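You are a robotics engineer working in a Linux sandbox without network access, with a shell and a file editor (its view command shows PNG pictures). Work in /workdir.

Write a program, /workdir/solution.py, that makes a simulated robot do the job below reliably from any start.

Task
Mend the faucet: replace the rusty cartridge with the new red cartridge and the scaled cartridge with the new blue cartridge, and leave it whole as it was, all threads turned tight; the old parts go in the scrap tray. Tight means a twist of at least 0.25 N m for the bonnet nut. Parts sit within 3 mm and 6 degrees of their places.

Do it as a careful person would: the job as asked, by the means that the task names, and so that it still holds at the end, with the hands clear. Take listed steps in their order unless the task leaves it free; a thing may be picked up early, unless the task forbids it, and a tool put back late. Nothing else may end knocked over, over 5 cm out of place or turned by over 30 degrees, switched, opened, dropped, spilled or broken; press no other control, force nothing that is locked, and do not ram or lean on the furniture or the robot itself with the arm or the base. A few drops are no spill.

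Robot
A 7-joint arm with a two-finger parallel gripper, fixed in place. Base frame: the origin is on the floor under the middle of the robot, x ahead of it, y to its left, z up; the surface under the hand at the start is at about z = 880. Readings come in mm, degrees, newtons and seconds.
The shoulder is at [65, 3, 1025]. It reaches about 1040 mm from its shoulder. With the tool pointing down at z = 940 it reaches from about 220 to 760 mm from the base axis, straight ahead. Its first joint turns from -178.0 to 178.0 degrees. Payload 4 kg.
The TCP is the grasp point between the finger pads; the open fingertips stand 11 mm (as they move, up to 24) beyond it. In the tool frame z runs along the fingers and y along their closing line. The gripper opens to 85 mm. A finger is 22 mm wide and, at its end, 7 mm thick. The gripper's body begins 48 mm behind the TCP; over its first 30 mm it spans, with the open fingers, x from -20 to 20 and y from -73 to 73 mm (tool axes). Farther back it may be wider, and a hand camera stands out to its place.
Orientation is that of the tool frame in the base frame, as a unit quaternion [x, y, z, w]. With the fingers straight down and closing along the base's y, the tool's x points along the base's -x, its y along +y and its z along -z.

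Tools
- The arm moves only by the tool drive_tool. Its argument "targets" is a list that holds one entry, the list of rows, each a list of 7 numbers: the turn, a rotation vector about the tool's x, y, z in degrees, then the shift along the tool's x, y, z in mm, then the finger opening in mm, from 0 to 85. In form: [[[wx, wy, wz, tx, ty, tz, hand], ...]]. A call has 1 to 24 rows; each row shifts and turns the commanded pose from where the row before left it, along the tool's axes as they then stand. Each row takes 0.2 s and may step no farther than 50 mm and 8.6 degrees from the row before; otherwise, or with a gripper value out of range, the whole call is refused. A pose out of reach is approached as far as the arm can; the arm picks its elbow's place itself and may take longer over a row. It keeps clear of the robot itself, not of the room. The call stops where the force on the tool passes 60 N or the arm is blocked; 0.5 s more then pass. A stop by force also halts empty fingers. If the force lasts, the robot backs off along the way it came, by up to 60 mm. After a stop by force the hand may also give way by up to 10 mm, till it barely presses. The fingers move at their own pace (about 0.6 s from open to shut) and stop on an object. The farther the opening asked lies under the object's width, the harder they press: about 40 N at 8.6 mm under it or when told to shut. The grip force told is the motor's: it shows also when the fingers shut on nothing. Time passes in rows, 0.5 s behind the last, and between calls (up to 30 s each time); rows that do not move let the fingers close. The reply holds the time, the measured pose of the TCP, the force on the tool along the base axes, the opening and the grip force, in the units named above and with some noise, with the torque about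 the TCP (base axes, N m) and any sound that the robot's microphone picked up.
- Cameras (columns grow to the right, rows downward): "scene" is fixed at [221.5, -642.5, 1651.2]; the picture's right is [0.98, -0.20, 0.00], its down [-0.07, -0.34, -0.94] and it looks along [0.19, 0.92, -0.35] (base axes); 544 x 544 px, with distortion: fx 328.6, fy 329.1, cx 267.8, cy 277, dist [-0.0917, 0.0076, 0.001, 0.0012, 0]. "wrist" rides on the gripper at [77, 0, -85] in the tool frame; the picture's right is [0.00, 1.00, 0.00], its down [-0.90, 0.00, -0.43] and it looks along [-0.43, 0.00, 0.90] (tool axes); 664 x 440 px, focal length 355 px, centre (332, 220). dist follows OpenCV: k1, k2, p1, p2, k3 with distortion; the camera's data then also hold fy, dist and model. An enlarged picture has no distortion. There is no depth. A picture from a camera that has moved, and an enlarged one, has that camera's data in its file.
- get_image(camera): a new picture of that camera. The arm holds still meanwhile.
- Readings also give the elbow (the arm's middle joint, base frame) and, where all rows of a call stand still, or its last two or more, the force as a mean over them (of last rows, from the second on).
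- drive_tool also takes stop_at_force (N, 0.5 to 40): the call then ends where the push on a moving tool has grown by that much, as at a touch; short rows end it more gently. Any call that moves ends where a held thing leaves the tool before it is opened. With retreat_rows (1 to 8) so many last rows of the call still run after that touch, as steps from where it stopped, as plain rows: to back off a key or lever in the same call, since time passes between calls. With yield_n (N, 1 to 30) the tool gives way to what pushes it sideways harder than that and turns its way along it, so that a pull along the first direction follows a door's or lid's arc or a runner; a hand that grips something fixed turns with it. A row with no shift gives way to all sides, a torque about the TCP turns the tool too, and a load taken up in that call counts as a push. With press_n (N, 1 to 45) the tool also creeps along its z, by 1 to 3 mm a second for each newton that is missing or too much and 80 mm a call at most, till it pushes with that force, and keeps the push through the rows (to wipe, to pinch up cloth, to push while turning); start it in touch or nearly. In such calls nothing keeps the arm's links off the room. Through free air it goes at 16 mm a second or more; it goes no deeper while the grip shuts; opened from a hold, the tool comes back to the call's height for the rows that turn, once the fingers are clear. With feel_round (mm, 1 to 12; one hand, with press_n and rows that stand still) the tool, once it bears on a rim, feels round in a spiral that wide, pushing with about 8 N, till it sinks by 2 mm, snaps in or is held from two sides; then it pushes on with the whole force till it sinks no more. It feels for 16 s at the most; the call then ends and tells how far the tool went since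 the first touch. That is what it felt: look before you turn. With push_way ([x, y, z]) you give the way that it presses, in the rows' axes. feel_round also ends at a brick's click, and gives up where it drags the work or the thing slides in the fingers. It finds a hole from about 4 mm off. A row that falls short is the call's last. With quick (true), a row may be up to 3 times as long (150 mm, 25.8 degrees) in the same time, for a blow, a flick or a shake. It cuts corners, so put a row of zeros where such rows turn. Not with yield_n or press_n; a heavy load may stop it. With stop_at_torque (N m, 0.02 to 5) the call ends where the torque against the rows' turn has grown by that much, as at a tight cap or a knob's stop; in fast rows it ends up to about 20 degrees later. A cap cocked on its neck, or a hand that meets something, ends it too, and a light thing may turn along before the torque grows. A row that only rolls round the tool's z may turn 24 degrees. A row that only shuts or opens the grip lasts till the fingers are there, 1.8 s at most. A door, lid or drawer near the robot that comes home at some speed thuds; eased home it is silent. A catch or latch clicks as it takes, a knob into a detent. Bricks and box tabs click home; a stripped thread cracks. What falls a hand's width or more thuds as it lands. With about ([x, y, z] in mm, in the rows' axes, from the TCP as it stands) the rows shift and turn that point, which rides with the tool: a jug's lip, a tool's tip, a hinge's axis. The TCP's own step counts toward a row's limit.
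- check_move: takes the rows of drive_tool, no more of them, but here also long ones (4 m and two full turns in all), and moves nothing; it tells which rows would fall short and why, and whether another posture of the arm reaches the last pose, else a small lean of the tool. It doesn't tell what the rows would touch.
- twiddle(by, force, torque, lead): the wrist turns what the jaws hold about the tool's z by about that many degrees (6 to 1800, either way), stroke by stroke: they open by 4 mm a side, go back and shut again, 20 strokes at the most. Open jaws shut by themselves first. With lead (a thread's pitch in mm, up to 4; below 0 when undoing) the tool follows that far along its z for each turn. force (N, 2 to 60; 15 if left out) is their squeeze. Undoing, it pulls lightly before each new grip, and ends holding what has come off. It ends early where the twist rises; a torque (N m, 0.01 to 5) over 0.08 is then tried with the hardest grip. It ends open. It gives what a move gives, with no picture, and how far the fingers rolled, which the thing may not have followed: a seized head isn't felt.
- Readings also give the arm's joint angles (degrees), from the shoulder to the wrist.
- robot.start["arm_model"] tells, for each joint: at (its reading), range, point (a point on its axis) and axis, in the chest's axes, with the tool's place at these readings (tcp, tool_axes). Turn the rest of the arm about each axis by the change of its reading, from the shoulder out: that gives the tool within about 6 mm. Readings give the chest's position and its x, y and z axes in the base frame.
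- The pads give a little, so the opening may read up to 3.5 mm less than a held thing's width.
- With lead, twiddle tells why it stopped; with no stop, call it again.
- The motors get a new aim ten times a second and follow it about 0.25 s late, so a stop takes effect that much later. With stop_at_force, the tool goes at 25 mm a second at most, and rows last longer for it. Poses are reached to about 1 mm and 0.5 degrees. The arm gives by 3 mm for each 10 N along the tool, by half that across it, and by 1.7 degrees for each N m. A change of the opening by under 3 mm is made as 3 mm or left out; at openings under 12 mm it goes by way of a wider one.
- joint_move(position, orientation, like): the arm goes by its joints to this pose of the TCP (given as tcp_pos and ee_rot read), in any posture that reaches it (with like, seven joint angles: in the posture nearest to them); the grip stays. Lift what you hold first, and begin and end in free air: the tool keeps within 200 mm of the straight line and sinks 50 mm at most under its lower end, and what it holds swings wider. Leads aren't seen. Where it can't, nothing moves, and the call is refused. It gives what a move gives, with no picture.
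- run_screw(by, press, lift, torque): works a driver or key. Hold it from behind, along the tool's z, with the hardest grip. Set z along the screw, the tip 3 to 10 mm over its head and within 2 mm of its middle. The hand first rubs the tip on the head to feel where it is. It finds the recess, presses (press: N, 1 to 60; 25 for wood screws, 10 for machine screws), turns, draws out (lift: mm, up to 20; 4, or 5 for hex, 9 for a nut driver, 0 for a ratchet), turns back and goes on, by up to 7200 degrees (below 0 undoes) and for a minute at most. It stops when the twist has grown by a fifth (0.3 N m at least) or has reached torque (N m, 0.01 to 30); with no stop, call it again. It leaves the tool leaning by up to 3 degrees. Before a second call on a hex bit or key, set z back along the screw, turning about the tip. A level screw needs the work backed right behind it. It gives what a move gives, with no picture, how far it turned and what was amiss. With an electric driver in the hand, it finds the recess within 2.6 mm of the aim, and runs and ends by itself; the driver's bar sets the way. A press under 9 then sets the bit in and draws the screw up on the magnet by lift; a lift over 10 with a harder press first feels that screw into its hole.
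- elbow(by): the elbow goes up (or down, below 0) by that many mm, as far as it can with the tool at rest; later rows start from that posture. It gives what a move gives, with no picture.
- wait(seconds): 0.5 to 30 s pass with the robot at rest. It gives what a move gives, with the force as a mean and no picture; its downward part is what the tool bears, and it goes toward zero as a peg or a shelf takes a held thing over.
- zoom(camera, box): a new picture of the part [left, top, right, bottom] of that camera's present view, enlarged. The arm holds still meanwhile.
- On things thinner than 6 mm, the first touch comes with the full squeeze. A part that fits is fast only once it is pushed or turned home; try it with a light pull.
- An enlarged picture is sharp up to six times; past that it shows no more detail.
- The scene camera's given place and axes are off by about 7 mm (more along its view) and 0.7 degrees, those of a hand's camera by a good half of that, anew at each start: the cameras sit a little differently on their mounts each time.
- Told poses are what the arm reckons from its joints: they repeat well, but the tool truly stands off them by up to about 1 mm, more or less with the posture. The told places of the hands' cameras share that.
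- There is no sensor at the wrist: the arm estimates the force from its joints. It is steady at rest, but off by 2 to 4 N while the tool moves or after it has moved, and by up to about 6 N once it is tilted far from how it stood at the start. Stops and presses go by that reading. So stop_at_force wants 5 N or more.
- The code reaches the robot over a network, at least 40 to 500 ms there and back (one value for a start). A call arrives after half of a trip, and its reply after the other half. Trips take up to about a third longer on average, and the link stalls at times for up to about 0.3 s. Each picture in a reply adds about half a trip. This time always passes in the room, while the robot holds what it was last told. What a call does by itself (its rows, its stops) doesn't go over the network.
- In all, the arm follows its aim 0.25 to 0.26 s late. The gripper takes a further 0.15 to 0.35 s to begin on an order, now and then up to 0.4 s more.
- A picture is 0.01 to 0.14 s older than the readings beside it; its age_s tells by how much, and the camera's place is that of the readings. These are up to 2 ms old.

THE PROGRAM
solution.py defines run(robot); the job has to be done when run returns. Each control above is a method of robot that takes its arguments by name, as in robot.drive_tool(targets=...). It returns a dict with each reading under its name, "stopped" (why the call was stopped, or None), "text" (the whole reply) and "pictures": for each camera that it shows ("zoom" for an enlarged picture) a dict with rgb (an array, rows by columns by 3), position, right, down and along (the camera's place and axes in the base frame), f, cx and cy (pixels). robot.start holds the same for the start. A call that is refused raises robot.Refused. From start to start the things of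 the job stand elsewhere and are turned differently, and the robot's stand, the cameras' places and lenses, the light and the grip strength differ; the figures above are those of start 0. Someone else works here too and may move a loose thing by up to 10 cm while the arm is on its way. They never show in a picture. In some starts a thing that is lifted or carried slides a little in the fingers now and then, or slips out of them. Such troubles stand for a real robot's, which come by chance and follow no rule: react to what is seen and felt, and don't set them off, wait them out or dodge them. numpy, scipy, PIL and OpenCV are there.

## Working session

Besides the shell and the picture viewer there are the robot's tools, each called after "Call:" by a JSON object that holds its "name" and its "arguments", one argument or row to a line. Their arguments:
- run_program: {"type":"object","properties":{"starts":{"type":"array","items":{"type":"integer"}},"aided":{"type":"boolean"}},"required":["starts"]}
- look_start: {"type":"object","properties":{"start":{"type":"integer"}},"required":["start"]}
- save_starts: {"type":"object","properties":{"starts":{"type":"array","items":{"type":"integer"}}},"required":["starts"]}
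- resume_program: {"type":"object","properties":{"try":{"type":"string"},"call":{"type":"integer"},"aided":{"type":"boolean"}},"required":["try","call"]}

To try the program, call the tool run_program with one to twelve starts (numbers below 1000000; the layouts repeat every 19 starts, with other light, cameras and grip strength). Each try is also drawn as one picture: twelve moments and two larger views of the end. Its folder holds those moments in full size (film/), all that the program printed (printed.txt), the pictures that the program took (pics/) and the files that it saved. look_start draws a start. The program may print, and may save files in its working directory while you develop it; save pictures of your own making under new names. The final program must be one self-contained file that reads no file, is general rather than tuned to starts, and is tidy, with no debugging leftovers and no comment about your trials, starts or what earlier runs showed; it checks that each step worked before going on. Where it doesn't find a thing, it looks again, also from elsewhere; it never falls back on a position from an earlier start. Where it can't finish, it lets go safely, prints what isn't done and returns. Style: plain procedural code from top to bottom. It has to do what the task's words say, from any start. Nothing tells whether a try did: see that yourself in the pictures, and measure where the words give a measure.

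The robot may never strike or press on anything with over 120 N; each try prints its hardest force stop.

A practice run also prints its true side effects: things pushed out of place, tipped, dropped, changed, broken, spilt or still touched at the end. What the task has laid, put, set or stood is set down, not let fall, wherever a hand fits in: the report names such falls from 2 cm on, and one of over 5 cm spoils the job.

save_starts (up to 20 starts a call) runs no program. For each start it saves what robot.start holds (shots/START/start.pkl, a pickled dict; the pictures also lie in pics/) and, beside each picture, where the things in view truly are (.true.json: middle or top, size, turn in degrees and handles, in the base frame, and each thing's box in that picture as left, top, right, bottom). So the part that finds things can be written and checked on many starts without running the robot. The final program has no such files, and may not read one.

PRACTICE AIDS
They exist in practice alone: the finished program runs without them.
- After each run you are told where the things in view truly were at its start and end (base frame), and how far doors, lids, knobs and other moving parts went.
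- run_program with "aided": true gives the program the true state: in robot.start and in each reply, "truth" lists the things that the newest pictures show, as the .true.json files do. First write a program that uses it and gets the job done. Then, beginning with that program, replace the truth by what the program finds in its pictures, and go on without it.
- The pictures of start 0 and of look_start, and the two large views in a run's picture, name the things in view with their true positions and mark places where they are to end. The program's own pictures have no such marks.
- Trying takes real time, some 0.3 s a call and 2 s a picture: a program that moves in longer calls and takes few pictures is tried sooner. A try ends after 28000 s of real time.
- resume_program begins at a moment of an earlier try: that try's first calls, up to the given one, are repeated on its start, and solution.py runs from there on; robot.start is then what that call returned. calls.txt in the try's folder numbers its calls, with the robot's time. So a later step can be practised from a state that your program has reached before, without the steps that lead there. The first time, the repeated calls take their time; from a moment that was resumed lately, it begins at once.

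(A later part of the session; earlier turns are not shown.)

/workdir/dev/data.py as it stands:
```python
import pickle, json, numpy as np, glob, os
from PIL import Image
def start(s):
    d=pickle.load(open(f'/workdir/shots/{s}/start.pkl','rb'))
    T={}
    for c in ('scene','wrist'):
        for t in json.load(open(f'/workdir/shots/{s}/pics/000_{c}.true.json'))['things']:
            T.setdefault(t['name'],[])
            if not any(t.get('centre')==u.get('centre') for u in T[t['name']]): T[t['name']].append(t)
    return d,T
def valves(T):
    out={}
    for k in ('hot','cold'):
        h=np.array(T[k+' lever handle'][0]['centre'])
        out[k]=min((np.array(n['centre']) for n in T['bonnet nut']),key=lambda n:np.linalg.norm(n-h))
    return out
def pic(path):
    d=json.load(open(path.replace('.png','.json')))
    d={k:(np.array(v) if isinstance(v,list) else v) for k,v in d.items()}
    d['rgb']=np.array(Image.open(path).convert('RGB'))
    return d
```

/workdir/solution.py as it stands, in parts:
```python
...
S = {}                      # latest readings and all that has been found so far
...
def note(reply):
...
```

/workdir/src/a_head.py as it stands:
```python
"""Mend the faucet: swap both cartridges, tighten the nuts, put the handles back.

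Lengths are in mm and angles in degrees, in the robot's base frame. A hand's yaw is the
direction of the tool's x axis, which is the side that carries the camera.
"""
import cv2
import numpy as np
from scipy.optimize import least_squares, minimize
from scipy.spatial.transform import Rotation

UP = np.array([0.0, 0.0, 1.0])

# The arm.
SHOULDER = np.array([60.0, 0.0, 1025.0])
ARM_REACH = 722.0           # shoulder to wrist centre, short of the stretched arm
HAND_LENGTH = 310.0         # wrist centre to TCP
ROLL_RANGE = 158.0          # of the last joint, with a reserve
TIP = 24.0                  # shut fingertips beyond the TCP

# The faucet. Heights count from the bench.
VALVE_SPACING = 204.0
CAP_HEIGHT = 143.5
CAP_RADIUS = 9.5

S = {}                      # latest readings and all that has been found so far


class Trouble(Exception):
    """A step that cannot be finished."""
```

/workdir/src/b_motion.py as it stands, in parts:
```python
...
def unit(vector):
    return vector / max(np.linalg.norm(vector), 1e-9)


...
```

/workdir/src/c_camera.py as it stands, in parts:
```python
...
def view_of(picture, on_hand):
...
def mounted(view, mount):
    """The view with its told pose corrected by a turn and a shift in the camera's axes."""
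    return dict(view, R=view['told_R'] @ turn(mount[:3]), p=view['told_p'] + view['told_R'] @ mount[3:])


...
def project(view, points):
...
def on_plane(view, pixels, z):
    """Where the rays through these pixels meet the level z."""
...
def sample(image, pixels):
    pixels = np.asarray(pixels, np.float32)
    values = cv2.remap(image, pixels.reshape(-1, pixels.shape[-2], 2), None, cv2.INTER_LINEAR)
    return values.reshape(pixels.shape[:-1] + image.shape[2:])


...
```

Call:
{"name": "run_program", "arguments": {
  "starts": [0,1,2,18,17,26],
  "aided": true
}}

```text
start 0: the program crashed; ended at 15 s after 3 calls; force stops 0; side effects: none; picture: runs/015_start0/film.png
truly, at the start (base frame, mm): red cartridge middle [368.0, 52.0, 915.0], turned 35.0 degrees; blue cartridge middle [291.0, 80.0, 915.0], turned 96.0 degrees; bonnet nut middle [532.0, 175.0, 970.0], turned -180.0 degrees; hot lever handle middle [553.0, 175.0, 1009.0], turned -180.0 degrees; bonnet nut middle [328.0, 175.0, 970.0], turned -180.0 degrees; cold lever handle middle [307.0, 175.0, 1009.0], turned -180.0 degrees; faucet scrap top [717.0, 168.0, 884.0], turned -172.0 degrees; faucet stand middle [430.0, 190.0, 985.0], turned -180.0 degrees; copper pipe piece middle [377.0, -100.0, 887.0], turned 94.0 degrees; copper pipe piece middle [308.0, -120.0, 887.0], turned 83.0 degrees; tool battery middle [545.0, -125.0, 910.0], turned -17.0 degrees
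truly, at the end (base frame, mm): red cartridge middle [368.0, 52.0, 915.0], turned 35.0 degrees; blue cartridge middle [291.0, 80.0, 915.0], turned 96.0 degrees; bonnet nut middle [532.0, 175.0, 970.0], turned -180.0 degrees; hot lever handle middle [553.0, 175.0, 1009.0], turned -180.0 degrees; bonnet nut middle [328.0, 175.0, 970.0], turned -180.0 degrees; cold lever handle middle [307.0, 175.0, 1009.0], turned -180.0 degrees; faucet scrap top [717.0, 168.0, 884.0], turned -172.0 degrees; faucet stand middle [430.0, 190.0, 985.0], turned -180.0 degrees; copper pipe piece middle [377.0, -100.0, 887.0], turned 94.0 degrees; copper pipe piece middle [308.0, -120.0, 887.0], turned 83.0 degrees; tool battery middle [545.0, -125.0, 910.0], turned -17.0 degrees; scrap tray middle [717.0, 168.0, 895.0], turned -172.0 degrees
[ 543.54548487  160.50603906 1023.5       ] [ 341.7153866   161.76662296 1023.5       ]
Traceback (most recent call last):
  File "solution.py", line 323, in run
    p[2]=min(1200,ceiling(p,R)); swing_to(p,R); see(60)
                                                ~~~^^^^
  File "solution.py", line 315, in see
    v=look()
  File "solution.py", line 188, in look
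    return view_of(note(S['robot'].get_image(camera=camera))['pictures'][camera], camera == 'wrist')
                   ~~~~^^^^^^^^^^^^^^^^^^^^^^^^^^^^^^^^^^^^^
  File "solution.py", line 93, in note
    S['p'] = np.array(reply['tcp_pos'], float)
                      ~~~~~^^^^^^^^^^^
KeyError: 'tcp_pos'

start 1: the program crashed; ended at 5 s after 3 calls; force stops 0; side effects: none; picture: runs/015_start1/film.png
truly, at the start (base frame, mm): red cartridge middle [114.0, -248.0, 915.0], turned 133.0 degrees; blue cartridge middle [177.0, -234.0, 915.0], turned -42.0 degrees; bonnet nut middle [175.0, -532.0, 970.0], turned 90.0 degrees; hot lever handle middle [175.0, -553.0, 1009.0], turned 90.0 degrees; bonnet nut middle [175.0, -328.0, 970.0], turned 90.0 degrees; cold lever handle middle [175.0, -307.0, 1009.0], turned 90.0 degrees; faucet scrap top [101.0, -642.0, 884.0], turned 89.0 degrees; faucet stand middle [190.0, -430.0, 985.0], turned 90.0 degrees
truly, at the end (base frame, mm): red cartridge middle [114.0, -248.0, 915.0], turned 133.0 degrees; blue cartridge middle [177.0, -234.0, 915.0], turned -42.0 degrees; bonnet nut middle [175.0, -532.0, 970.0], turned 90.0 degrees; hot lever handle middle [175.0, -553.0, 1009.0], turned 90.0 degrees; bonnet nut middle [175.0, -328.0, 970.0], turned 90.0 degrees; cold lever handle middle [175.0, -307.0, 1009.0], turned 90.0 degrees; faucet scrap top [101.0, -642.0, 884.0], turned 89.0 degrees; faucet stand middle [190.0, -430.0, 985.0], turned 90.0 degrees; scrap tray middle [101.0, -642.0, 895.0], turned 89.0 degrees; copper pipe piece middle [-100.0, -377.0, 887.0], turned 4.0 degrees; copper pipe piece middle [-120.0, -308.0, 887.0], turned -7.0 degrees; tool battery middle [-125.0, -545.0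, 910.0], turned -107.0 degrees
[ 166.81818725 -526.28101246 1023.5       ] [ 162.97440259 -324.32638357 1023.5       ]
Traceback (most recent call last):
  File "solution.py", line 323, in run
    p[2]=min(1200,ceiling(p,R)); swing_to(p,R); see(60)
                                                ~~~^^^^
  File "solution.py", line 315, in see
    v=look()
  File "solution.py", line 188, in look
    return view_of(note(S['robot'].get_image(camera=camera))['pictures'][camera], camera == 'wrist')
                   ~~~~^^^^^^^^^^^^^^^^^^^^^^^^^^^^^^^^^^^^^
  File "solution.py", line 93, in note
    S['p'] = np.array(reply['tcp_pos'], float)
                      ~~~~~^^^^^^^^^^^
KeyError: 'tcp_pos'

start 2: the program crashed; ended at 16 s after 3 calls; force stops 0; side effects: none; picture: runs/015_start2/film.png
truly, at the start (base frame, mm): red cartridge middle [385.0, 50.0, 915.0], turned -107.0 degrees; blue cartridge middle [270.0, -53.0, 915.0], turned -120.0 degrees; bonnet nut middle [570.0, -181.0, 970.0], turned 135.0 degrees; hot lever handle middle [586.0, -197.0, 1009.0], turned 135.0 degrees; bonnet nut middle [427.0, -38.0, 970.0], turned 135.0 degrees; cold lever handle middle [411.0, -22.0, 1009.0], turned 135.0 degrees; faucet scrap top [665.0, -318.0, 884.0], turned 149.0 degrees; faucet stand middle [509.0, -99.0, 985.0], turned 135.0 degrees; copper pipe piece middle [266.0, -267.0, 887.0], turned 49.0 degrees; copper pipe piece middle [203.0, -232.0, 887.0], turned 38.0 degrees
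truly, at the end (base frame, mm): red cartridge middle [385.0, 50.0, 915.0], turned -107.0 degrees; blue cartridge middle [270.0, -53.0, 915.0], turned -120.0 degrees; bonnet nut middle [570.0, -181.0, 970.0], turned 135.0 degrees; hot lever handle middle [586.0, -197.0, 1009.0], turned 135.0 degrees; bonnet nut middle [427.0, -38.0, 970.0], turned 135.0 degrees; cold lever handle middle [411.0, -22.0, 1009.0], turned 135.0 degrees; faucet scrap top [665.0, -318.0, 884.0], turned 149.0 degrees; faucet stand middle [509.0, -99.0, 985.0], turned 135.0 degrees; copper pipe piece middle [266.0, -267.0, 887.0], turned 49.0 degrees; scrap tray middle [665.0, -318.0, 895.0], turned 149.0 degrees; copper pipe piece middle [203.0, -232.0, 887.0], turned 38.0 degrees
[ 577.04738842 -166.76998169 1023.5       ] [ 433.34946903  -19.99671767 1023.5       ]
Traceback (most recent call last):
  File "solution.py", line 323, in run
    p[2]=min(1200,ceiling(p,R)); swing_to(p,R); see(60)
                                                ~~~^^^^
  File "solution.py", line 315, in see
    v=look()
  File "solution.py", line 188, in look
    return view_of(note(S['robot'].get_image(camera=camera))['pictures'][camera], camera == 'wrist')
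                   ~~~~^^^^^^^^^^^^^^^^^^^^^^^^^^^^^^^^^^^^^
  File "solution.py", line 93, in note
    S['p'] = np.array(reply['tcp_pos'], float)
                      ~~~~~^^^^^^^^^^^
KeyError: 'tcp_pos'

start 18: the program crashed; ended at 13 s after 3 calls; force stops 0; side effects: none; picture: runs/015_start18/film.png
truly, at the start (base frame, mm): red cartridge middle [497.0, 446.0, 915.0], turned -26.0 degrees; blue cartridge middle [506.0, 204.0, 915.0], turned -36.0 degrees; bonnet nut middle [582.0, 325.0, 970.0], turned -180.0 degrees; hot lever handle middle [603.0, 325.0, 1009.0], turned -180.0 degrees; bonnet nut middle [378.0, 325.0, 970.0], turned -180.0 degrees; cold lever handle middle [357.0, 325.0, 1009.0], turned -180.0 degrees; faucet scrap top [733.0, 319.0, 884.0], turned 153.0 degrees
truly, at the end (base frame, mm): red cartridge middle [497.0, 446.0, 915.0], turned -26.0 degrees; blue cartridge middle [506.0, 204.0, 915.0], turned -36.0 degrees; bonnet nut middle [582.0, 325.0, 970.0], turned -180.0 degrees; hot lever handle middle [603.0, 325.0, 1009.0], turned -180.0 degrees; bonnet nut middle [378.0, 325.0, 970.0], turned -180.0 degrees; cold lever handle middle [357.0, 325.0, 1009.0], turned -180.0 degrees; faucet scrap top [733.0, 319.0, 884.0], turned 153.0 degrees; faucet stand middle [480.0, 340.0, 985.0], turned -180.0 degrees; copper pipe piece middle [427.0, 50.0, 887.0], turned 94.0 degrees; scrap tray middle [733.0, 319.0, 895.0], turned 153.0 degrees; copper pipe piece middle [358.0, 30.0, 887.0], turned 83.0 degrees; tool battery middle [595.0, 25.0, 910.0], turned -17.0 degrees
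[ 580.14780886  330.28797677 1023.5       ] [ 377.33807889  328.79153273 1023.5       ]
Traceback (most recent call last):
  File "solution.py", line 323, in run
    p[2]=min(1200,ceiling(p,R)); swing_to(p,R); see(60)
                                                ~~~^^^^
  File "solution.py", line 315, in see
    v=look()
  File "solution.py", line 188, in look
    return view_of(note(S['robot'].get_image(camera=camera))['pictures'][camera], camera == 'wrist')
                   ~~~~^^^^^^^^^^^^^^^^^^^^^^^^^^^^^^^^^^^^^
  File "solution.py", line 93, in note
    S['p'] = np.array(reply['tcp_pos'], float)
                      ~~~~~^^^^^^^^^^^
KeyError: 'tcp_pos'

start 17: the program crashed; ended at 10 s after 3 calls; force stops 0; side effects: none; picture: runs/015_start17/film.png
truly, at the start (base frame, mm): red cartridge middle [313.0, 189.0, 915.0], turned 13.0 degrees; blue cartridge middle [200.0, 207.0, 915.0], turned 178.0 degrees; bonnet nut middle [394.0, 429.0, 970.0], turned -135.0 degrees; hot lever handle middle [409.0, 444.0, 1009.0], turned -135.0 degrees; bonnet nut middle [250.0, 285.0, 970.0], turned -135.0 degrees; cold lever handle middle [235.0, 270.0, 1009.0], turned -135.0 degrees; faucet scrap top [526.0, 502.0, 884.0], turned -160.0 degrees; copper pipe piece middle [444.0, 62.0, 887.0], turned 128.0 degrees; copper pipe piece middle [479.0, 125.0, 887.0], turned 139.0 degrees; tool battery middle [615.0, 226.0, 910.0], turned 28.0 degrees; faucet stand middle [311.0, 368.0, 985.0], turned -135.0 degrees
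truly, at the end (base frame, mm): red cartridge middle [313.0, 189.0, 915.0], turned 13.0 degrees; blue cartridge middle [200.0, 207.0, 915.0], turned 178.0 degrees; bonnet nut middle [394.0, 429.0, 970.0], turned -135.0 degrees; hot lever handle middle [409.0, 444.0, 1009.0], turned -135.0 degrees; bonnet nut middle [250.0, 285.0, 970.0], turned -135.0 degrees; cold lever handle middle [235.0, 270.0, 1009.0], turned -135.0 degrees; faucet scrap top [526.0, 502.0, 884.0], turned -160.0 degrees; faucet stand middle [311.0, 368.0, 985.0], turned -135.0 degrees; copper pipe piece middle [479.0, 125.0, 887.0], turned 139.0 degrees; scrap tray middle [526.0, 502.0, 895.0], turned -160.0 degrees; copper pipe piece middle [444.0, 62.0, 887.0], turned 128.0 degrees; tool battery middle [615.0, 226.0, 910.0], turned 28.0 degrees
[ 396.09268215  428.86044376 1023.5       ] [ 254.58623656  289.20224398 1023.5       ]
Traceback (most recent call last):
  File "solution.py", line 323, in run
    p[2]=min(1200,ceiling(p,R)); swing_to(p,R); see(60)
                                                ~~~^^^^
  File "solution.py", line 315, in see
    v=look()
  File "solution.py", line 188, in look
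    return view_of(note(S['robot'].get_image(camera=camera))['pictures'][camera], camera == 'wrist')
                   ~~~~^^^^^^^^^^^^^^^^^^^^^^^^^^^^^^^^^^^^^
  File "solution.py", line 93, in note
    S['p'] = np.array(reply['tcp_pos'], float)
                      ~~~~~^^^^^^^^^^^
KeyError: 'tcp_pos'

start 26: the program crashed; ended at 5 s after 3 calls; force stops 0; side effects: none; picture: runs/015_start26/film.png
truly, at the start (base frame, mm): red cartridge middle [244.0, 300.0, 915.0], turned -147.0 degrees; blue cartridge middle [371.0, 146.0, 915.0], turned 45.0 degrees; bonnet nut middle [532.0, 275.0, 970.0], turned -180.0 degrees; hot lever handle middle [553.0, 275.0, 1009.0], turned -180.0 degrees; bonnet nut middle [328.0, 275.0, 970.0], turned -180.0 degrees; cold lever handle middle [307.0, 275.0, 1009.0], turned -180.0 degrees; faucet scrap top [647.0, 190.0, 884.0], turned -176.0 degrees; tool battery middle [545.0, -25.0, 910.0], turned -17.0 degrees; copper pipe piece middle [377.0, 0.0, 887.0], turned 94.0 degrees; copper pipe piece middle [308.0, -20.0, 887.0], turned 83.0 degrees; tool battery middle [670.0, -50.0, 910.0], turned 9.0 degrees; copper coupling middle [746.0, 75.0, 896.0], turned 25.0 degrees; faucet stand middle [430.0, 290.0, 985.0], turned -180.0 degrees; scrap tray middle [647.0, 190.0, 895.0], turned -176.0 degrees; thirty amp fuse middle [791.0, -42.0, 887.0], turned 32.0 degrees
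truly, at the end (base frame, mm): red cartridge middle [244.0, 300.0, 915.0], turned -147.0 degrees; blue cartridge middle [371.0, 146.0, 915.0], turned 45.0 degrees; bonnet nut middle [532.0, 275.0, 970.0], turned -180.0 degrees; hot lever handle middle [553.0, 275.0, 1009.0], turned -180.0 degrees; bonnet nut middle [328.0, 275.0, 970.0], turned -180.0 degrees; cold lever handle middle [307.0, 275.0, 1009.0], turned -180.0 degrees; faucet scrap top [647.0, 190.0, 884.0], turned -176.0 degrees; faucet stand middle [430.0, 290.0, 985.0], turned -180.0 degrees; copper pipe piece middle [377.0, 0.0, 887.0], turned 94.0 degrees; scrap tray middle [647.0, 190.0, 895.0], turned -176.0 degrees; copper pipe piece middle [308.0, -20.0, 887.0], turned 83.0 degrees; tool battery middle [545.0, -25.0, 910.0], turned -17.0 degrees
[ 533.52377183  267.74430581 1023.5       ] [ 327.4665825   268.14990329 1023.5       ]
Traceback (most recent call last):
  File "solution.py", line 323, in run
    p[2]=min(1200,ceiling(p,R)); swing_to(p,R); see(60)
                                                ~~~^^^^
  File "solution.py", line 315, in see
    v=look()
  File "solution.py", line 188, in look
    return view_of(note(S['robot'].get_image(camera=camera))['pictures'][camera], camera == 'wrist')
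                   ~~~~^^^^^^^^^^^^^^^^^^^^^^^^^^^^^^^^^^^^^
  File "solution.py", line 93, in note
    S['p'] = np.array(reply['tcp_pos'], float)
                      ~~~~~^^^^^^^^^^^
KeyError: 'tcp_pos'
```

```bash
cd /workdir; python3 - <<'E'
import re
s=open('src/c_camera.py').read()
s=s.replace("view_of(note(S['robot'].get_image(camera=camera))['pictures'][camera]","view_of(S['robot'].get_image(camera=camera)['pictures'][camera]")
open('src/c_camera.py','w').write(s)
E
cat > dev/log.py <<'E'
import builtins as _b
def print(*a,**k):
    with open('log.txt','a') as f: _b.print(*a,file=f)
np.set_printoptions(precision=2,suppress=True,linewidth=200)
E
cat src/[a-d]_*.py dev/log.py dev/x1.py > solution.py
```

```text
(no output)
```

Call:
{"name": "run_program", "arguments": {
  "starts": [0],
  "aided": true
}}

```text
start 0: the program ran to its end; ended at 76 s after 46 calls; force stops 0; side effects: none; picture: runs/016_start0/film.png
truly, at the start (base frame, mm): red cartridge middle [368.0, 52.0, 915.0], turned 35.0 degrees; blue cartridge middle [291.0, 80.0, 915.0], turned 96.0 degrees; bonnet nut middle [532.0, 175.0, 970.0], turned -180.0 degrees; hot lever handle middle [553.0, 175.0, 1009.0], turned -180.0 degrees; bonnet nut middle [328.0, 175.0, 970.0], turned -180.0 degrees; cold lever handle middle [307.0, 175.0, 1009.0], turned -180.0 degrees; faucet scrap top [717.0, 168.0, 884.0], turned -172.0 degrees; faucet stand middle [430.0, 190.0, 985.0], turned -180.0 degrees; copper pipe piece middle [377.0, -100.0, 887.0], turned 94.0 degrees; copper pipe piece middle [308.0, -120.0, 887.0], turned 83.0 degrees; tool battery middle [545.0, -125.0, 910.0], turned -17.0 degrees
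truly, at the end (base frame, mm): red cartridge middle [368.0, 52.0, 915.0], turned 35.0 degrees; blue cartridge middle [291.0, 80.0, 915.0], turned 96.0 degrees; bonnet nut middle [532.0, 175.0, 970.0], turned -180.0 degrees; hot lever handle middle [553.0, 175.0, 1009.0], turned 180.0 degrees; bonnet nut middle [328.0, 175.0, 970.0], turned -180.0 degrees; cold lever handle middle [307.0, 175.0, 1009.0], turned 180.0 degrees; faucet scrap top [717.0, 168.0, 884.0], turned -172.0 degrees; faucet stand middle [430.0, 190.0, 985.0], turned 180.0 degrees; scrap tray middle [717.0, 168.0, 895.0], turned -172.0 degrees; tool battery middle [545.0, -125.0, 910.0], turned -17.0 degrees; copper coupling middle [746.0, -25.0, 896.0], turned 25.0 degrees; copper pipe piece middle [377.0, -100.0, 887.0], turned 94.0 degrees; tool battery middle [670.0, -150.0, 910.0], turned 9.0 degrees; copper pipe piece middle [308.0, -120.0, 887.0], turned 83.0 degrees; thread tape spool middle [847.0, -39.0, 888.0], turned 63.0 degrees
```

```bash
cd /workdir; ls runs/016*; cat runs/016*/log.txt
```

```text
calls.txt
film
film.png
log.txt
obs.pkl
pics
printed.txt
solution.py
[ 543.55  160.51 1023.5 ] [ 341.72  161.77 1023.5 ]
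[ 402.  161. 1199.] -90 red [ 529.04  171.78 1023.5 ] [  27.7    9.7    3.3   67.5   -0.5  102.8 -114.8]
[ 402.  161. 1199.] -90 blue [ 326.59  174.3  1023.5 ] [  27.7    9.7    3.3   67.5   -0.5  102.8 -114.8]
[ 402.  162. 1201.] 0 red None [ 19.9  10.3  -6.8  66.6   1.2 103.3 -26.5]
[ 402.  162. 1201.] 0 blue [ 327.87  173.49 1023.5 ] [ 19.9  10.3  -6.8  66.6   1.2 103.3 -26.5]
[ 403.  161. 1200.] 90 red [ 531.47  172.3  1023.5 ] [ 11.7  10.5 -17.2  67.    2.8 102.7  61.7]
[ 403.  161. 1200.] 90 blue [ 328.4   174.46 1023.5 ] [ 11.7  10.5 -17.2  67.    2.8 102.7  61.7]
[ 326.  175. 1130.] 153 red [ 530.4   172.23 1023.5 ] [  9.6   1.2 -24.1  90.    0.7  88.8 119.5]
[ 326.  175. 1130.] 153 blue [ 327.72  173.95 1023.5 ] [  9.6   1.2 -24.1  90.    0.7  88.8 119.5]
[ 327.  175. 1130.] 33 red None [ 12.1   1.5 -21.5  89.7   0.5  89.1  -0.7]
[ 327.  175. 1130.] 33 blue [ 327.3   173.44 1023.5 ] [ 12.1   1.5 -21.5  89.7   0.5  89.1  -0.7]
[ 326.  173. 1131.] -87 red None [  14.1    0.7  -19.1   90.3    0.3   88.6 -120.1]
[ 326.  173. 1131.] -87 blue [ 326.89  173.63 1023.5 ] [  14.1    0.7  -19.1   90.3    0.3   88.6 -120.1]
[ 326.  175. 1051.] -86 red None [  14.4    3.   -19.4  102.8    0.8   74.7 -120.2]
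[ 326.  175. 1051.] -86 blue [ 327.5   174.22 1023.5 ] [  14.4    3.   -19.4  102.8    0.8   74.7 -120.2]
[ 326.  175. 1053.] 33 red None [ 10.8   2.8 -23.5 102.7   1.4  74.5  -1.8]
[ 326.  175. 1053.] 33 blue [ 326.97  173.81 1023.5 ] [ 10.8   2.8 -23.5 102.7   1.4  74.5  -1.8]
[ 327.  174. 1052.] 153 red None [  6.5   3.4 -27.8 102.5   1.7  74.7 118.5]
[ 327.  174. 1052.] 153 blue [ 327.35  173.57 1023.5 ] [  6.5   3.4 -27.8 102.5   1.7  74.7 118.5]
[ 529.  171. 1052.] 140 red [ 530.45  173.3  1023.5 ] [  3.8  29.2 -28.4  70.2  13.7  83.7 109.4]
[ 529.  171. 1052.] 140 blue None [  3.8  29.2 -28.4  70.2  13.7  83.7 109.4]
[ 529.  172. 1052.] 20 red [ 530.06  174.23 1023.5 ] [18.4 26.5 -2.5 70.8  1.1 82.7 -0.9]
[ 529.  172. 1052.] 20 blue None [18.4 26.5 -2.5 70.8  1.1 82.7 -0.9]
[ 529.  171. 1052.] -100 red [ 531.05  174.26 1023.5 ] [  33.3   27.    22.7   71.4  -10.2   83.6 -111.4]
[ 529.  171. 1052.] -100 blue None [  33.3   27.    22.7   71.4  -10.2   83.6 -111.4]
grip 0.0
[ 529.1  171.7 1056. ] [ 2.4  1.3 -1.6]
touch [ 529.   171.6 1047.6] [0.4 1.6 0.4] stopped in row 7: the force on the tool changed by as much as was asked; the commanded pose now lies on the row's line, as far along as the tool got
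[ 529.   171.6 1047.6] [0.4 1.8 0. ]
[ 528.8  171.4 1056. ] [1.3 1.8 0.7]
touch [ 528.8  172.1 1047.6] [0.  1.2 1.6] stopped in row 8: the force on the tool changed by as much as was asked; the commanded pose now lies on the row's line, as far along as the tool got
[ 528.9  172.  1047.6] [0.2 1.2 1.2]
[ 529.6  172.  1055.7] [-0.1  1.4 -0.2]
touch [ 529.2  171.8 1047.6] [ 1.5  0.7 -0.3] stopped in row 8: the force on the tool changed by as much as was asked; the commanded pose now lies on the row's line, as far along as the tool got
[ 529.3  171.8 1047.6] [ 1.7  0.7 -0.7]
[('bonnet nut', [532.0, 175.0, 970.0]), ('bonnet nut', [328.0, 175.0, 970.0])]
```

Call:
{"name": "run_program", "arguments": {
  "starts": [1,2,18,17,26],
  "aided": true
}}

```text
start 1: the program ran to its end; ended at 73 s after 46 calls; force stops 0; side effects: none; picture: runs/017_start1/film.png
truly, at the start (base frame, mm): red cartridge middle [114.0, -248.0, 915.0], turned 133.0 degrees; blue cartridge middle [177.0, -234.0, 915.0], turned -42.0 degrees; bonnet nut middle [175.0, -532.0, 970.0], turned 90.0 degrees; hot lever handle middle [175.0, -553.0, 1009.0], turned 90.0 degrees; bonnet nut middle [175.0, -328.0, 970.0], turned 90.0 degrees; cold lever handle middle [175.0, -307.0, 1009.0], turned 90.0 degrees; faucet scrap top [101.0, -642.0, 884.0], turned 89.0 degrees; faucet stand middle [190.0, -430.0, 985.0], turned 90.0 degrees
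truly, at the end (base frame, mm): bonnet nut middle [175.0, -532.0, 970.0], turned 90.0 degrees; hot lever handle middle [175.0, -553.0, 1009.0], turned 90.0 degrees; bonnet nut middle [175.0, -328.0, 970.0], turned 90.0 degrees; faucet scrap top [101.0, -642.0, 884.0], turned 89.0 degrees; faucet stand middle [190.0, -430.0, 985.0], turned 90.0 degrees; scrap tray middle [101.0, -642.0, 895.0], turned 89.0 degrees; drain drawer middle [176.0, -554.0, 761.0], slid to 0.0 (shut 0.0, open 344.0); tool battery middle [-125.0, -545.0, 910.0], turned -107.0 degrees; copper coupling middle [-25.0, -746.0, 896.0], turned -65.0 degrees; copper pipe piece middle [-100.0, -377.0, 887.0], turned 4.0 degrees; tool battery middle [-150.0, -670.0, 910.0], turned -81.0 degrees; copper pipe piece middle [-120.0, -308.0, 887.0], turned -7.0 degrees; thread tape spool middle [-39.0, -847.0, 888.0], turned -27.0 degrees
truly, parts that move: drain drawer slides from 0 (shut) to 344 (open) mm: 0 at the start, 0 to 0 on the way, 0 at the end

start 2: the program ran to its end; ended at 73 s after 46 calls; force stops 0; side effects: none; picture: runs/017_start2/film.png
truly, at the start (base frame, mm): red cartridge middle [385.0, 50.0, 915.0], turned -107.0 degrees; blue cartridge middle [270.0, -53.0, 915.0], turned -120.0 degrees; bonnet nut middle [570.0, -181.0, 970.0], turned 135.0 degrees; hot lever handle middle [586.0, -197.0, 1009.0], turned 135.0 degrees; bonnet nut middle [427.0, -38.0, 970.0], turned 135.0 degrees; cold lever handle middle [411.0, -22.0, 1009.0], turned 135.0 degrees; faucet scrap top [665.0, -318.0, 884.0], turned 149.0 degrees; faucet stand middle [509.0, -99.0, 985.0], turned 135.0 degrees; copper pipe piece middle [266.0, -267.0, 887.0], turned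 49.0 degrees; copper pipe piece middle [203.0, -232.0, 887.0], turned 38.0 degrees
truly, at the end (base frame, mm): red cartridge middle [385.0, 50.0, 915.0], turned -107.0 degrees; blue cartridge middle [270.0, -53.0, 915.0], turned -120.0 degrees; bonnet nut middle [570.0, -181.0, 970.0], turned 135.0 degrees; hot lever handle middle [586.0, -197.0, 1009.0], turned 135.0 degrees; bonnet nut middle [427.0, -38.0, 970.0], turned 135.0 degrees; cold lever handle middle [411.0, -22.0, 1009.0], turned 135.0 degrees; faucet scrap top [665.0, -318.0, 884.0], turned 149.0 degrees; faucet stand middle [509.0, -99.0, 985.0], turned 135.0 degrees; scrap tray middle [665.0, -318.0, 895.0], turned 149.0 degrees; copper coupling middle [581.0, -474.0, 896.0], turned -20.0 degrees; tool battery middle [368.0, -403.0, 910.0], turned -62.0 degrees; copper pipe piece middle [266.0, -267.0, 887.0], turned 49.0 degrees; tool battery middle [438.0, -509.0, 910.0], turned -36.0 degrees; copper pipe piece middle [203.0, -232.0, 887.0], turned 38.0 degrees; thread tape spool middle [642.0, -556.0, 888.0], turned 18.0 degrees

start 18: the program ran to its end; ended at 76 s after 46 calls; force stops 0; side effects: none; picture: runs/017_start18/film.png
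truly, at the start (base frame, mm): red cartridge middle [497.0, 446.0, 915.0], turned -26.0 degrees; blue cartridge middle [506.0, 204.0, 915.0], turned -36.0 degrees; bonnet nut middle [582.0, 325.0, 970.0], turned -180.0 degrees; hot lever handle middle [603.0, 325.0, 1009.0], turned -180.0 degrees; bonnet nut middle [378.0, 325.0, 970.0], turned -180.0 degrees; cold lever handle middle [357.0, 325.0, 1009.0], turned -180.0 degrees; faucet scrap top [733.0, 319.0, 884.0], turned 153.0 degrees
truly, at the end (base frame, mm): red cartridge middle [497.0, 446.0, 915.0], turned -26.0 degrees; blue cartridge middle [506.0, 204.0, 915.0], turned -36.0 degrees; bonnet nut middle [582.0, 325.0, 970.0], turned -180.0 degrees; hot lever handle middle [603.0, 325.0, 1009.0], turned -180.0 degrees; bonnet nut middle [378.0, 325.0, 970.0], turned -180.0 degrees; cold lever handle middle [357.0, 325.0, 1009.0], turned -180.0 degrees; faucet scrap top [733.0, 319.0, 884.0], turned 153.0 degrees; faucet stand middle [480.0, 340.0, 985.0], turned -180.0 degrees; scrap tray middle [733.0, 319.0, 895.0], turned 153.0 degrees; drain drawer middle [604.0, 326.0, 761.0], slid to 0.0 (shut 0.0, open 344.0); tool battery middle [595.0, 25.0, 910.0], turned -17.0 degrees; copper pipe piece middle [427.0, 50.0, 887.0], turned 94.0 degrees; tool battery middle [720.0, 0.0, 910.0], turned 9.0 degrees; copper pipe piece middle [358.0, 30.0, 887.0], turned 83.0 degrees; tape drawer middle [604.0, 326.0, 636.0], slid to 0.0 (shut 0.0, open 344.0)
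truly, parts that move: drain drawer slides from 0 (shut) to 344 (open) mm: 0 at the start, 0 to 0 on the way, 0 at the end; tape drawer slides from 0 (shut) to 344 (open) mm: 0 at the start, 0 to 0 on the way, 0 at the end

start 17: the program ran to its end; ended at 77 s after 46 calls; force stops 0; side effects: none; picture: runs/017_start17/film.png
truly, at the start (base frame, mm): red cartridge middle [313.0, 189.0, 915.0], turned 13.0 degrees; blue cartridge middle [200.0, 207.0, 915.0], turned 178.0 degrees; bonnet nut middle [394.0, 429.0, 970.0], turned -135.0 degrees; hot lever handle middle [409.0, 444.0, 1009.0], turned -135.0 degrees; bonnet nut middle [250.0, 285.0, 970.0], turned -135.0 degrees; cold lever handle middle [235.0, 270.0, 1009.0], turned -135.0 degrees; faucet scrap top [526.0, 502.0, 884.0], turned -160.0 degrees; copper pipe piece middle [444.0, 62.0, 887.0], turned 128.0 degrees; copper pipe piece middle [479.0, 125.0, 887.0], turned 139.0 degrees; tool battery middle [615.0, 226.0, 910.0], turned 28.0 degrees; faucet stand middle [311.0, 368.0, 985.0], turned -135.0 degrees
truly, at the end (base frame, mm): red cartridge middle [313.0, 189.0, 915.0], turned 13.0 degrees; blue cartridge middle [200.0, 207.0, 915.0], turned 178.0 degrees; bonnet nut middle [394.0, 429.0, 970.0], turned -135.0 degrees; hot lever handle middle [409.0, 444.0, 1009.0], turned -135.0 degrees; bonnet nut middle [250.0, 285.0, 970.0], turned -135.0 degrees; cold lever handle middle [235.0, 270.0, 1009.0], turned -135.0 degrees; faucet scrap top [526.0, 502.0, 884.0], turned -160.0 degrees; faucet stand middle [311.0, 368.0, 985.0], turned -135.0 degrees; scrap tray middle [526.0, 502.0, 895.0], turned -160.0 degrees; drain drawer middle [409.0, 445.0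, 761.0], slid to 0.0 (shut 0.0, open 344.0); tool battery middle [615.0, 226.0, 910.0], turned 28.0 degrees; copper coupling middle [687.0, 439.0, 896.0], turned 70.0 degrees; copper pipe piece middle [479.0, 125.0, 887.0], turned 139.0 degrees; tool battery middle [721.0, 297.0, 910.0], turned 54.0 degrees; copper pipe piece middle [444.0, 62.0, 887.0], turned 128.0 degrees; thread tape spool middle [768.0, 501.0, 888.0], turned 108.0 degrees
truly, parts that move: drain drawer slides from 0 (shut) to 344 (open) mm: 0 at the start, 0 to 0 on the way, 0 at the end

start 26: the program ran to its end; ended at 81 s after 46 calls; force stops 0; side effects: none; picture: runs/017_start26/film.png
truly, at the start (base frame, mm): red cartridge middle [244.0, 300.0, 915.0], turned -147.0 degrees; blue cartridge middle [371.0, 146.0, 915.0], turned 45.0 degrees; bonnet nut middle [532.0, 275.0, 970.0], turned -180.0 degrees; hot lever handle middle [553.0, 275.0, 1009.0], turned -180.0 degrees; bonnet nut middle [328.0, 275.0, 970.0], turned -180.0 degrees; cold lever handle middle [307.0, 275.0, 1009.0], turned -180.0 degrees; faucet scrap top [647.0, 190.0, 884.0], turned -176.0 degrees; tool battery middle [545.0, -25.0, 910.0], turned -17.0 degrees; copper pipe piece middle [377.0, 0.0, 887.0], turned 94.0 degrees; copper pipe piece middle [308.0, -20.0, 887.0], turned 83.0 degrees; tool battery middle [670.0, -50.0, 910.0], turned 9.0 degrees; copper coupling middle [746.0, 75.0, 896.0], turned 25.0 degrees; faucet stand middle [430.0, 290.0, 985.0], turned -180.0 degrees; scrap tray middle [647.0, 190.0, 895.0], turned -176.0 degrees; thirty amp fuse middle [791.0, -42.0, 887.0], turned 32.0 degrees
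truly, at the end (base frame, mm): red cartridge middle [244.0, 300.0, 915.0], turned -147.0 degrees; blue cartridge middle [371.0, 146.0, 915.0], turned 45.0 degrees; bonnet nut middle [532.0, 275.0, 970.0], turned -180.0 degrees; hot lever handle middle [553.0, 275.0, 1009.0], turned 180.0 degrees; bonnet nut middle [328.0, 275.0, 970.0], turned -180.0 degrees; cold lever handle middle [307.0, 275.0, 1009.0], turned 180.0 degrees; faucet scrap top [647.0, 190.0, 884.0], turned -176.0 degrees; faucet stand middle [430.0, 290.0, 985.0], turned 180.0 degrees; scrap tray middle [647.0, 190.0, 895.0], turned -176.0 degrees; drain drawer middle [554.0, 276.0, 761.0], slid to 0.0 (shut 0.0, open 344.0); tool battery middle [545.0, -25.0, 910.0], turned -17.0 degrees; copper coupling middle [746.0, 75.0, 896.0], turned 25.0 degrees; copper pipe piece middle [377.0, 0.0, 887.0], turned 94.0 degrees; copper pipe piece middle [308.0, -20.0, 887.0], turned 83.0 degrees; thread tape spool middle [847.0, 61.0, 888.0], turned 63.0 degrees; tape drawer middle [554.0, 276.0, 636.0], slid to 0.0 (shut 0.0, open 344.0)
truly, parts that move: drain drawer slides from 0 (shut) to 344 (open) mm: 0 at the start, 0 to 0 on the way, 0 at the end; tape drawer slides from 0 (shut) to 344 (open) mm: 0 at the start, 0 to 0 on the way, 0 at the end
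```

```bash
cd /workdir; cat > /tmp/a.py <<'E'
import sys,glob,pickle; sys.path.insert(0,'dev')
exec(''.join(open(f).read() for f in sorted(glob.glob('src/[a-d]_*.py'))))
np.set_printoptions(precision=2,suppress=True,linewidth=200)
for f in sorted(glob.glob('runs/01[67]*/obs.pkl')):
    obs=pickle.load(open(f,'rb'))
    print(f,[l.split('] [')[0] for l in open(f.replace('obs.pkl','log.txt')) if l.startswith('touch')],open(f.replace('obs.pkl','log.txt')).readlines()[-1].strip())
    def pts(m): return np.array([on_plane(mounted(v,m),uv,1023.6)[:2] for c,v,uv in obs])
    red=np.array([o[0]=='red' for o in obs])
    dist=np.array([np.linalg.norm(v['told_p']-on_plane(mounted(v,np.zeros(6)),uv,1023.6)) for c,v,uv in obs])
    w=1/(0.1+dist/800)
    def res(m):
        P=pts(m); r=P.copy()
        for k in (red,~red): r[k]-=np.average(P[k],axis=0,weights=w[k]**2)
        return np.r_[(r*w[:,None]).ravel(),m[:3]/0.6,m[3:]/4]
    s=least_squares(res,np.zeros(6),loss='soft_l1')
    P=pts(s.x); h=np.average(P[red],axis=0,weights=w[red]**2); c=np.average(P[~red],axis=0,weights=w[~red]**2)
    print(' mount',s.x,'sd',np.sqrt(np.diag(np.linalg.inv(s.jac.T@s.jac))),'hot',h,'cold',c,'d %.2f'%np.linalg.norm(h-c))
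    print('  ',' '.join('%s%d(%.1f,%.1f)'%(o[0][0],d,*(p-(h if r else c))) for o,p,r,d in zip(obs,P,red,dist)))
E
python3 /tmp/a.py
```

```text
runs/016_start0/obs.pkl ['touch [ 529.   171.6 1047.6', 'touch [ 528.8  172.1 1047.6', 'touch [ 529.2  171.8 1047.6'] [('bonnet nut', [532.0, 175.0, 970.0]), ('bonnet nut', [328.0, 175.0, 970.0])]
 mount [-0.22 -0.17 -0.69  0.48 -0.83 -0.58] sd [0.07 0.08 0.11 0.29 0.25 0.46] hot [530.47 173.91] cold [327.28 173.77] d 203.18
   r303(-0.0,-0.4) b286(0.0,-0.2) b302(0.0,-0.1) r298(-0.2,-0.2) b279(-0.1,-0.2) r335(0.1,0.1) b207(0.2,0.0) b206(-0.0,-0.0) b206(-0.1,-0.2) b136(-0.1,0.1) b137(0.1,-0.0) b137(-0.1,0.2) r136(-0.1,-0.1) r135(-0.0,0.1) r139(0.2,0.2)
runs/017_start1/obs.pkl ['touch [ 175.7 -524.5 1047.4', 'touch [ 174.7 -524.7 1047.5', 'touch [ 175.3 -525.  1047.4'] [('bonnet nut', [175.0, -532.0, 970.0]), ('bonnet nut', [175.0, -328.0, 970.0])]
 mount [ 0.25 -0.03 -0.27 -6.79  1.66  0.88] sd [0.12 0.14 0.24 0.42 0.35 0.68] hot [ 175.29 -531.14] cold [ 175.59 -327.9 ] d 203.24
   r308(1.2,-0.3) b283(-0.1,1.0) b293(-0.7,0.6) r340(-2.8,0.4) b209(0.2,-0.2) b202(0.1,-0.4) b206(-0.3,-0.0) b136(0.3,-0.1) b132(-0.1,-0.2) b140(0.1,0.1) r140(0.0,0.1) r133(0.1,-0.0) r137(0.2,-0.1)
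runs/017_start17/obs.pkl ['touch [ 400.2  423.6 1048.6', 'touch [ 400.7  424.2 1048.7', 'touch [ 400.1  423.9 1048.6'] [('bonnet nut', [394.0, 429.0, 970.0]), ('bonnet nut', [250.0, 285.0, 970.0])]
 mount [-0.15  0.42 -0.35 -2.29  5.26  3.32] sd [0.1  0.09 0.11 0.31 0.32 0.51] hot [395.1  429.89] cold [251.62 286.34] d 202.97
   r304(0.1,-0.3) b278(0.4,-0.1) b294(0.0,0.2) r304(0.4,-0.2) b278(0.2,0.1) b201(0.2,0.1) b204(0.1,-0.1) r306(-0.1,0.3) b206(0.3,-0.1) b136(-0.0,-0.0) b132(-0.3,-0.0) b130(-0.2,0.0) r130(-0.1,0.3) r134(-0.2,-0.1) r137(0.1,-0.1)
runs/017_start18/obs.pkl ['touch [ 580.2  327.9 1047.9', 'touch [ 580.3  328.4 1047.6', 'touch [ 580.4  327.5 1047.9'] [('bonnet nut', [582.0, 325.0, 970.0]), ('bonnet nut', [378.0, 325.0, 970.0])]
 mount [ 0.02  0.31 -0.01 -0.78 -2.46 -4.17] sd [0.07 0.09 0.11 0.3  0.25 0.46] hot [580.59 324.68] cold [377.64 324.28] d 202.95
   r307(0.2,-0.1) b278(-0.2,-0.0) b296(-0.1,-0.4) r308(0.0,-0.3) b280(-0.1,-0.3) r337(-0.2,0.0) b207(-0.1,-0.1) b207(-0.2,-0.1) b206(0.2,-0.2) b136(0.1,0.0) b139(-0.0,0.3) b138(0.0,0.2) r138(-0.1,-0.0) r138(0.1,-0.2) r136(-0.1,0.3)
runs/017_start2/obs.pkl ['touch [ 573.1 -178.3 1047.5', 'touch [ 573.5 -178.  1047.6', 'touch [ 572.5 -177.2 1047.4'] [('bonnet nut', [570.0, -181.0, 970.0]), ('bonnet nut', [427.0, -38.0, 970.0])]
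 mount [ 0.    0.26  0.18  0.75 -1.17 -7.06] sd [0.08 0.09 0.11 0.32 0.28 0.46] hot [ 571.04 -180.54] cold [427.1  -37.11] d 203.20
   r307(0.3,0.0) b273(0.2,-0.1) b292(0.3,-0.1) r313(0.1,-0.1) b283(0.4,-0.2) r329(-0.1,-0.1) b206(-0.1,-0.1) b208(-0.1,0.1) b206(-0.3,0.1) b135(-0.1,0.3) b139(0.1,-0.2) b135(-0.1,-0.0) r138(-0.4,0.2) r137(-0.0,-0.1) r135(0.3,0.0)
runs/017_start26/obs.pkl ['touch [ 527.1  276.2 1047.3', 'touch [ 527.5  276.  1047.4', 'touch [ 526.9  275.3 1047.3'] [('bonnet nut', [532.0, 275.0, 970.0]), ('bonnet nut', [328.0, 275.0, 970.0])]
 mount [  0.29   0.17   0.12   0.64   1.95 -11.25] sd [0.07 0.09 0.11 0.3  0.24 0.49] hot [531.29 274.44] cold [327.93 274.37] d 203.36
   r307(-0.2,-0.0) b279(-0.5,0.1) b295(-0.1,0.0) r301(-0.3,0.3) b276(-0.1,-0.0) r326(0.0,-0.2) b204(0.0,-0.2) b205(0.2,0.2) b205(-0.2,0.2) b134(0.2,-0.1) b135(0.1,-0.0) b132(0.0,-0.0) r135(0.0,-0.1) r132(0.1,-0.1) r133(-0.0,0.1)
```

```bash
cd /workdir; sed -i 's/VALVE_SPACING = 204.0/VALVE_SPACING = 203.2/' src/a_head.py; cat > dev/env.py <<'E'
import sys,glob,pickle,json; sys.path.insert(0,'/workdir/dev')
from PIL import Image
import data
exec(''.join(open(f).read() for f in sorted(glob.glob('/workdir/src/[a-y]_*.py'))))
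np.set_printoptions(precision=2,suppress=True,linewidth=200)
M0=np.array([-0.22,-0.17,-0.69,0.48,-0.83,-0.58])
S.update(mount=M0,bench=880.0)
def load(path,mount=None):
    if mount is not None: S['mount']=mount
    return view_of(data.pic('/workdir/runs/'+path+'.png' if not path.endswith('png') else path),'scene' not in path)
def sheet(ims,cols,out='/workdir/v/z.png',maxw=2000):
    h=max(i.shape[0] for i in ims); w=max(i.shape[1] for i in ims)
    W=np.zeros((h*((len(ims)+cols-1)//cols),w*cols,3),np.uint8)
    for k,i in enumerate(ims): W[h*(k//cols):h*(k//cols)+i.shape[0],w*(k%cols):w*(k%cols)+i.shape[1]]=i
    if W.shape[1]>maxw: W=cv2.resize(W,(maxw,W.shape[0]*maxw//W.shape[1]),interpolation=cv2.INTER_AREA)
    Image.fromarray(W).save(out)
def side_view(v,foot,h0,h1,half=30,pitch=0.1):
    "the picture laid on the upright plane through the axis, facing the camera"
    s=unit(np.cross(UP,v['p']-foot))
    a=np.arange(-half,half,pitch); h=np.arange(h1,h0,-pitch)
    G=foot+a[None,:,None]*s+h[:,None,None]*UP
    im=sample(v['rgb'],project(v,G)).copy()
    im=(255*(im/255.)**0.7).astype(np.uint8)
    for x in range(-half+5,half,5):
        c=int((x+half)/pitch); im[::6,c]=(0,255,0)
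    for z in range(int(np.ceil(h0/5))*5,int(h1),5):
        r=int((h1-z)/pitch); 
        if r<im.shape[0]: im[r,::6]=(0,255,0); cv2.putText(im,str(z),(2,r-2),0,0.45,(0,255,255))
    return im
E
cat > /tmp/a.py <<'E'
exec(open('/workdir/dev/env.py').read())
H=np.array([530.5,173.9,880]); C=np.array([327.3,173.8,880])
ims=[side_view(load('003_start0/pics/006_zoom'),np.array([367.3,51,880]),-10,80),
side_view(load('003_start0/pics/029_zoom'),C,60,150),
side_view(load('003_start0/pics/040_zoom'),H,60,150)]
sheet(ims,3)
for f in ('006','029','040'):
    v=load(f'003_start0/pics/{f}_zoom'); print(v['p'],v['R'][:,2])
E
python3 /tmp/a.py
```

```text
[ 215.17  -35.95 1014.27] [ 0.75  0.44 -0.49]
[ 325.84  -10.54 1104.82] [ 0.01  0.93 -0.36]
[ 440.64    5.9  1148.67] [ 0.13  0.88 -0.46]
```

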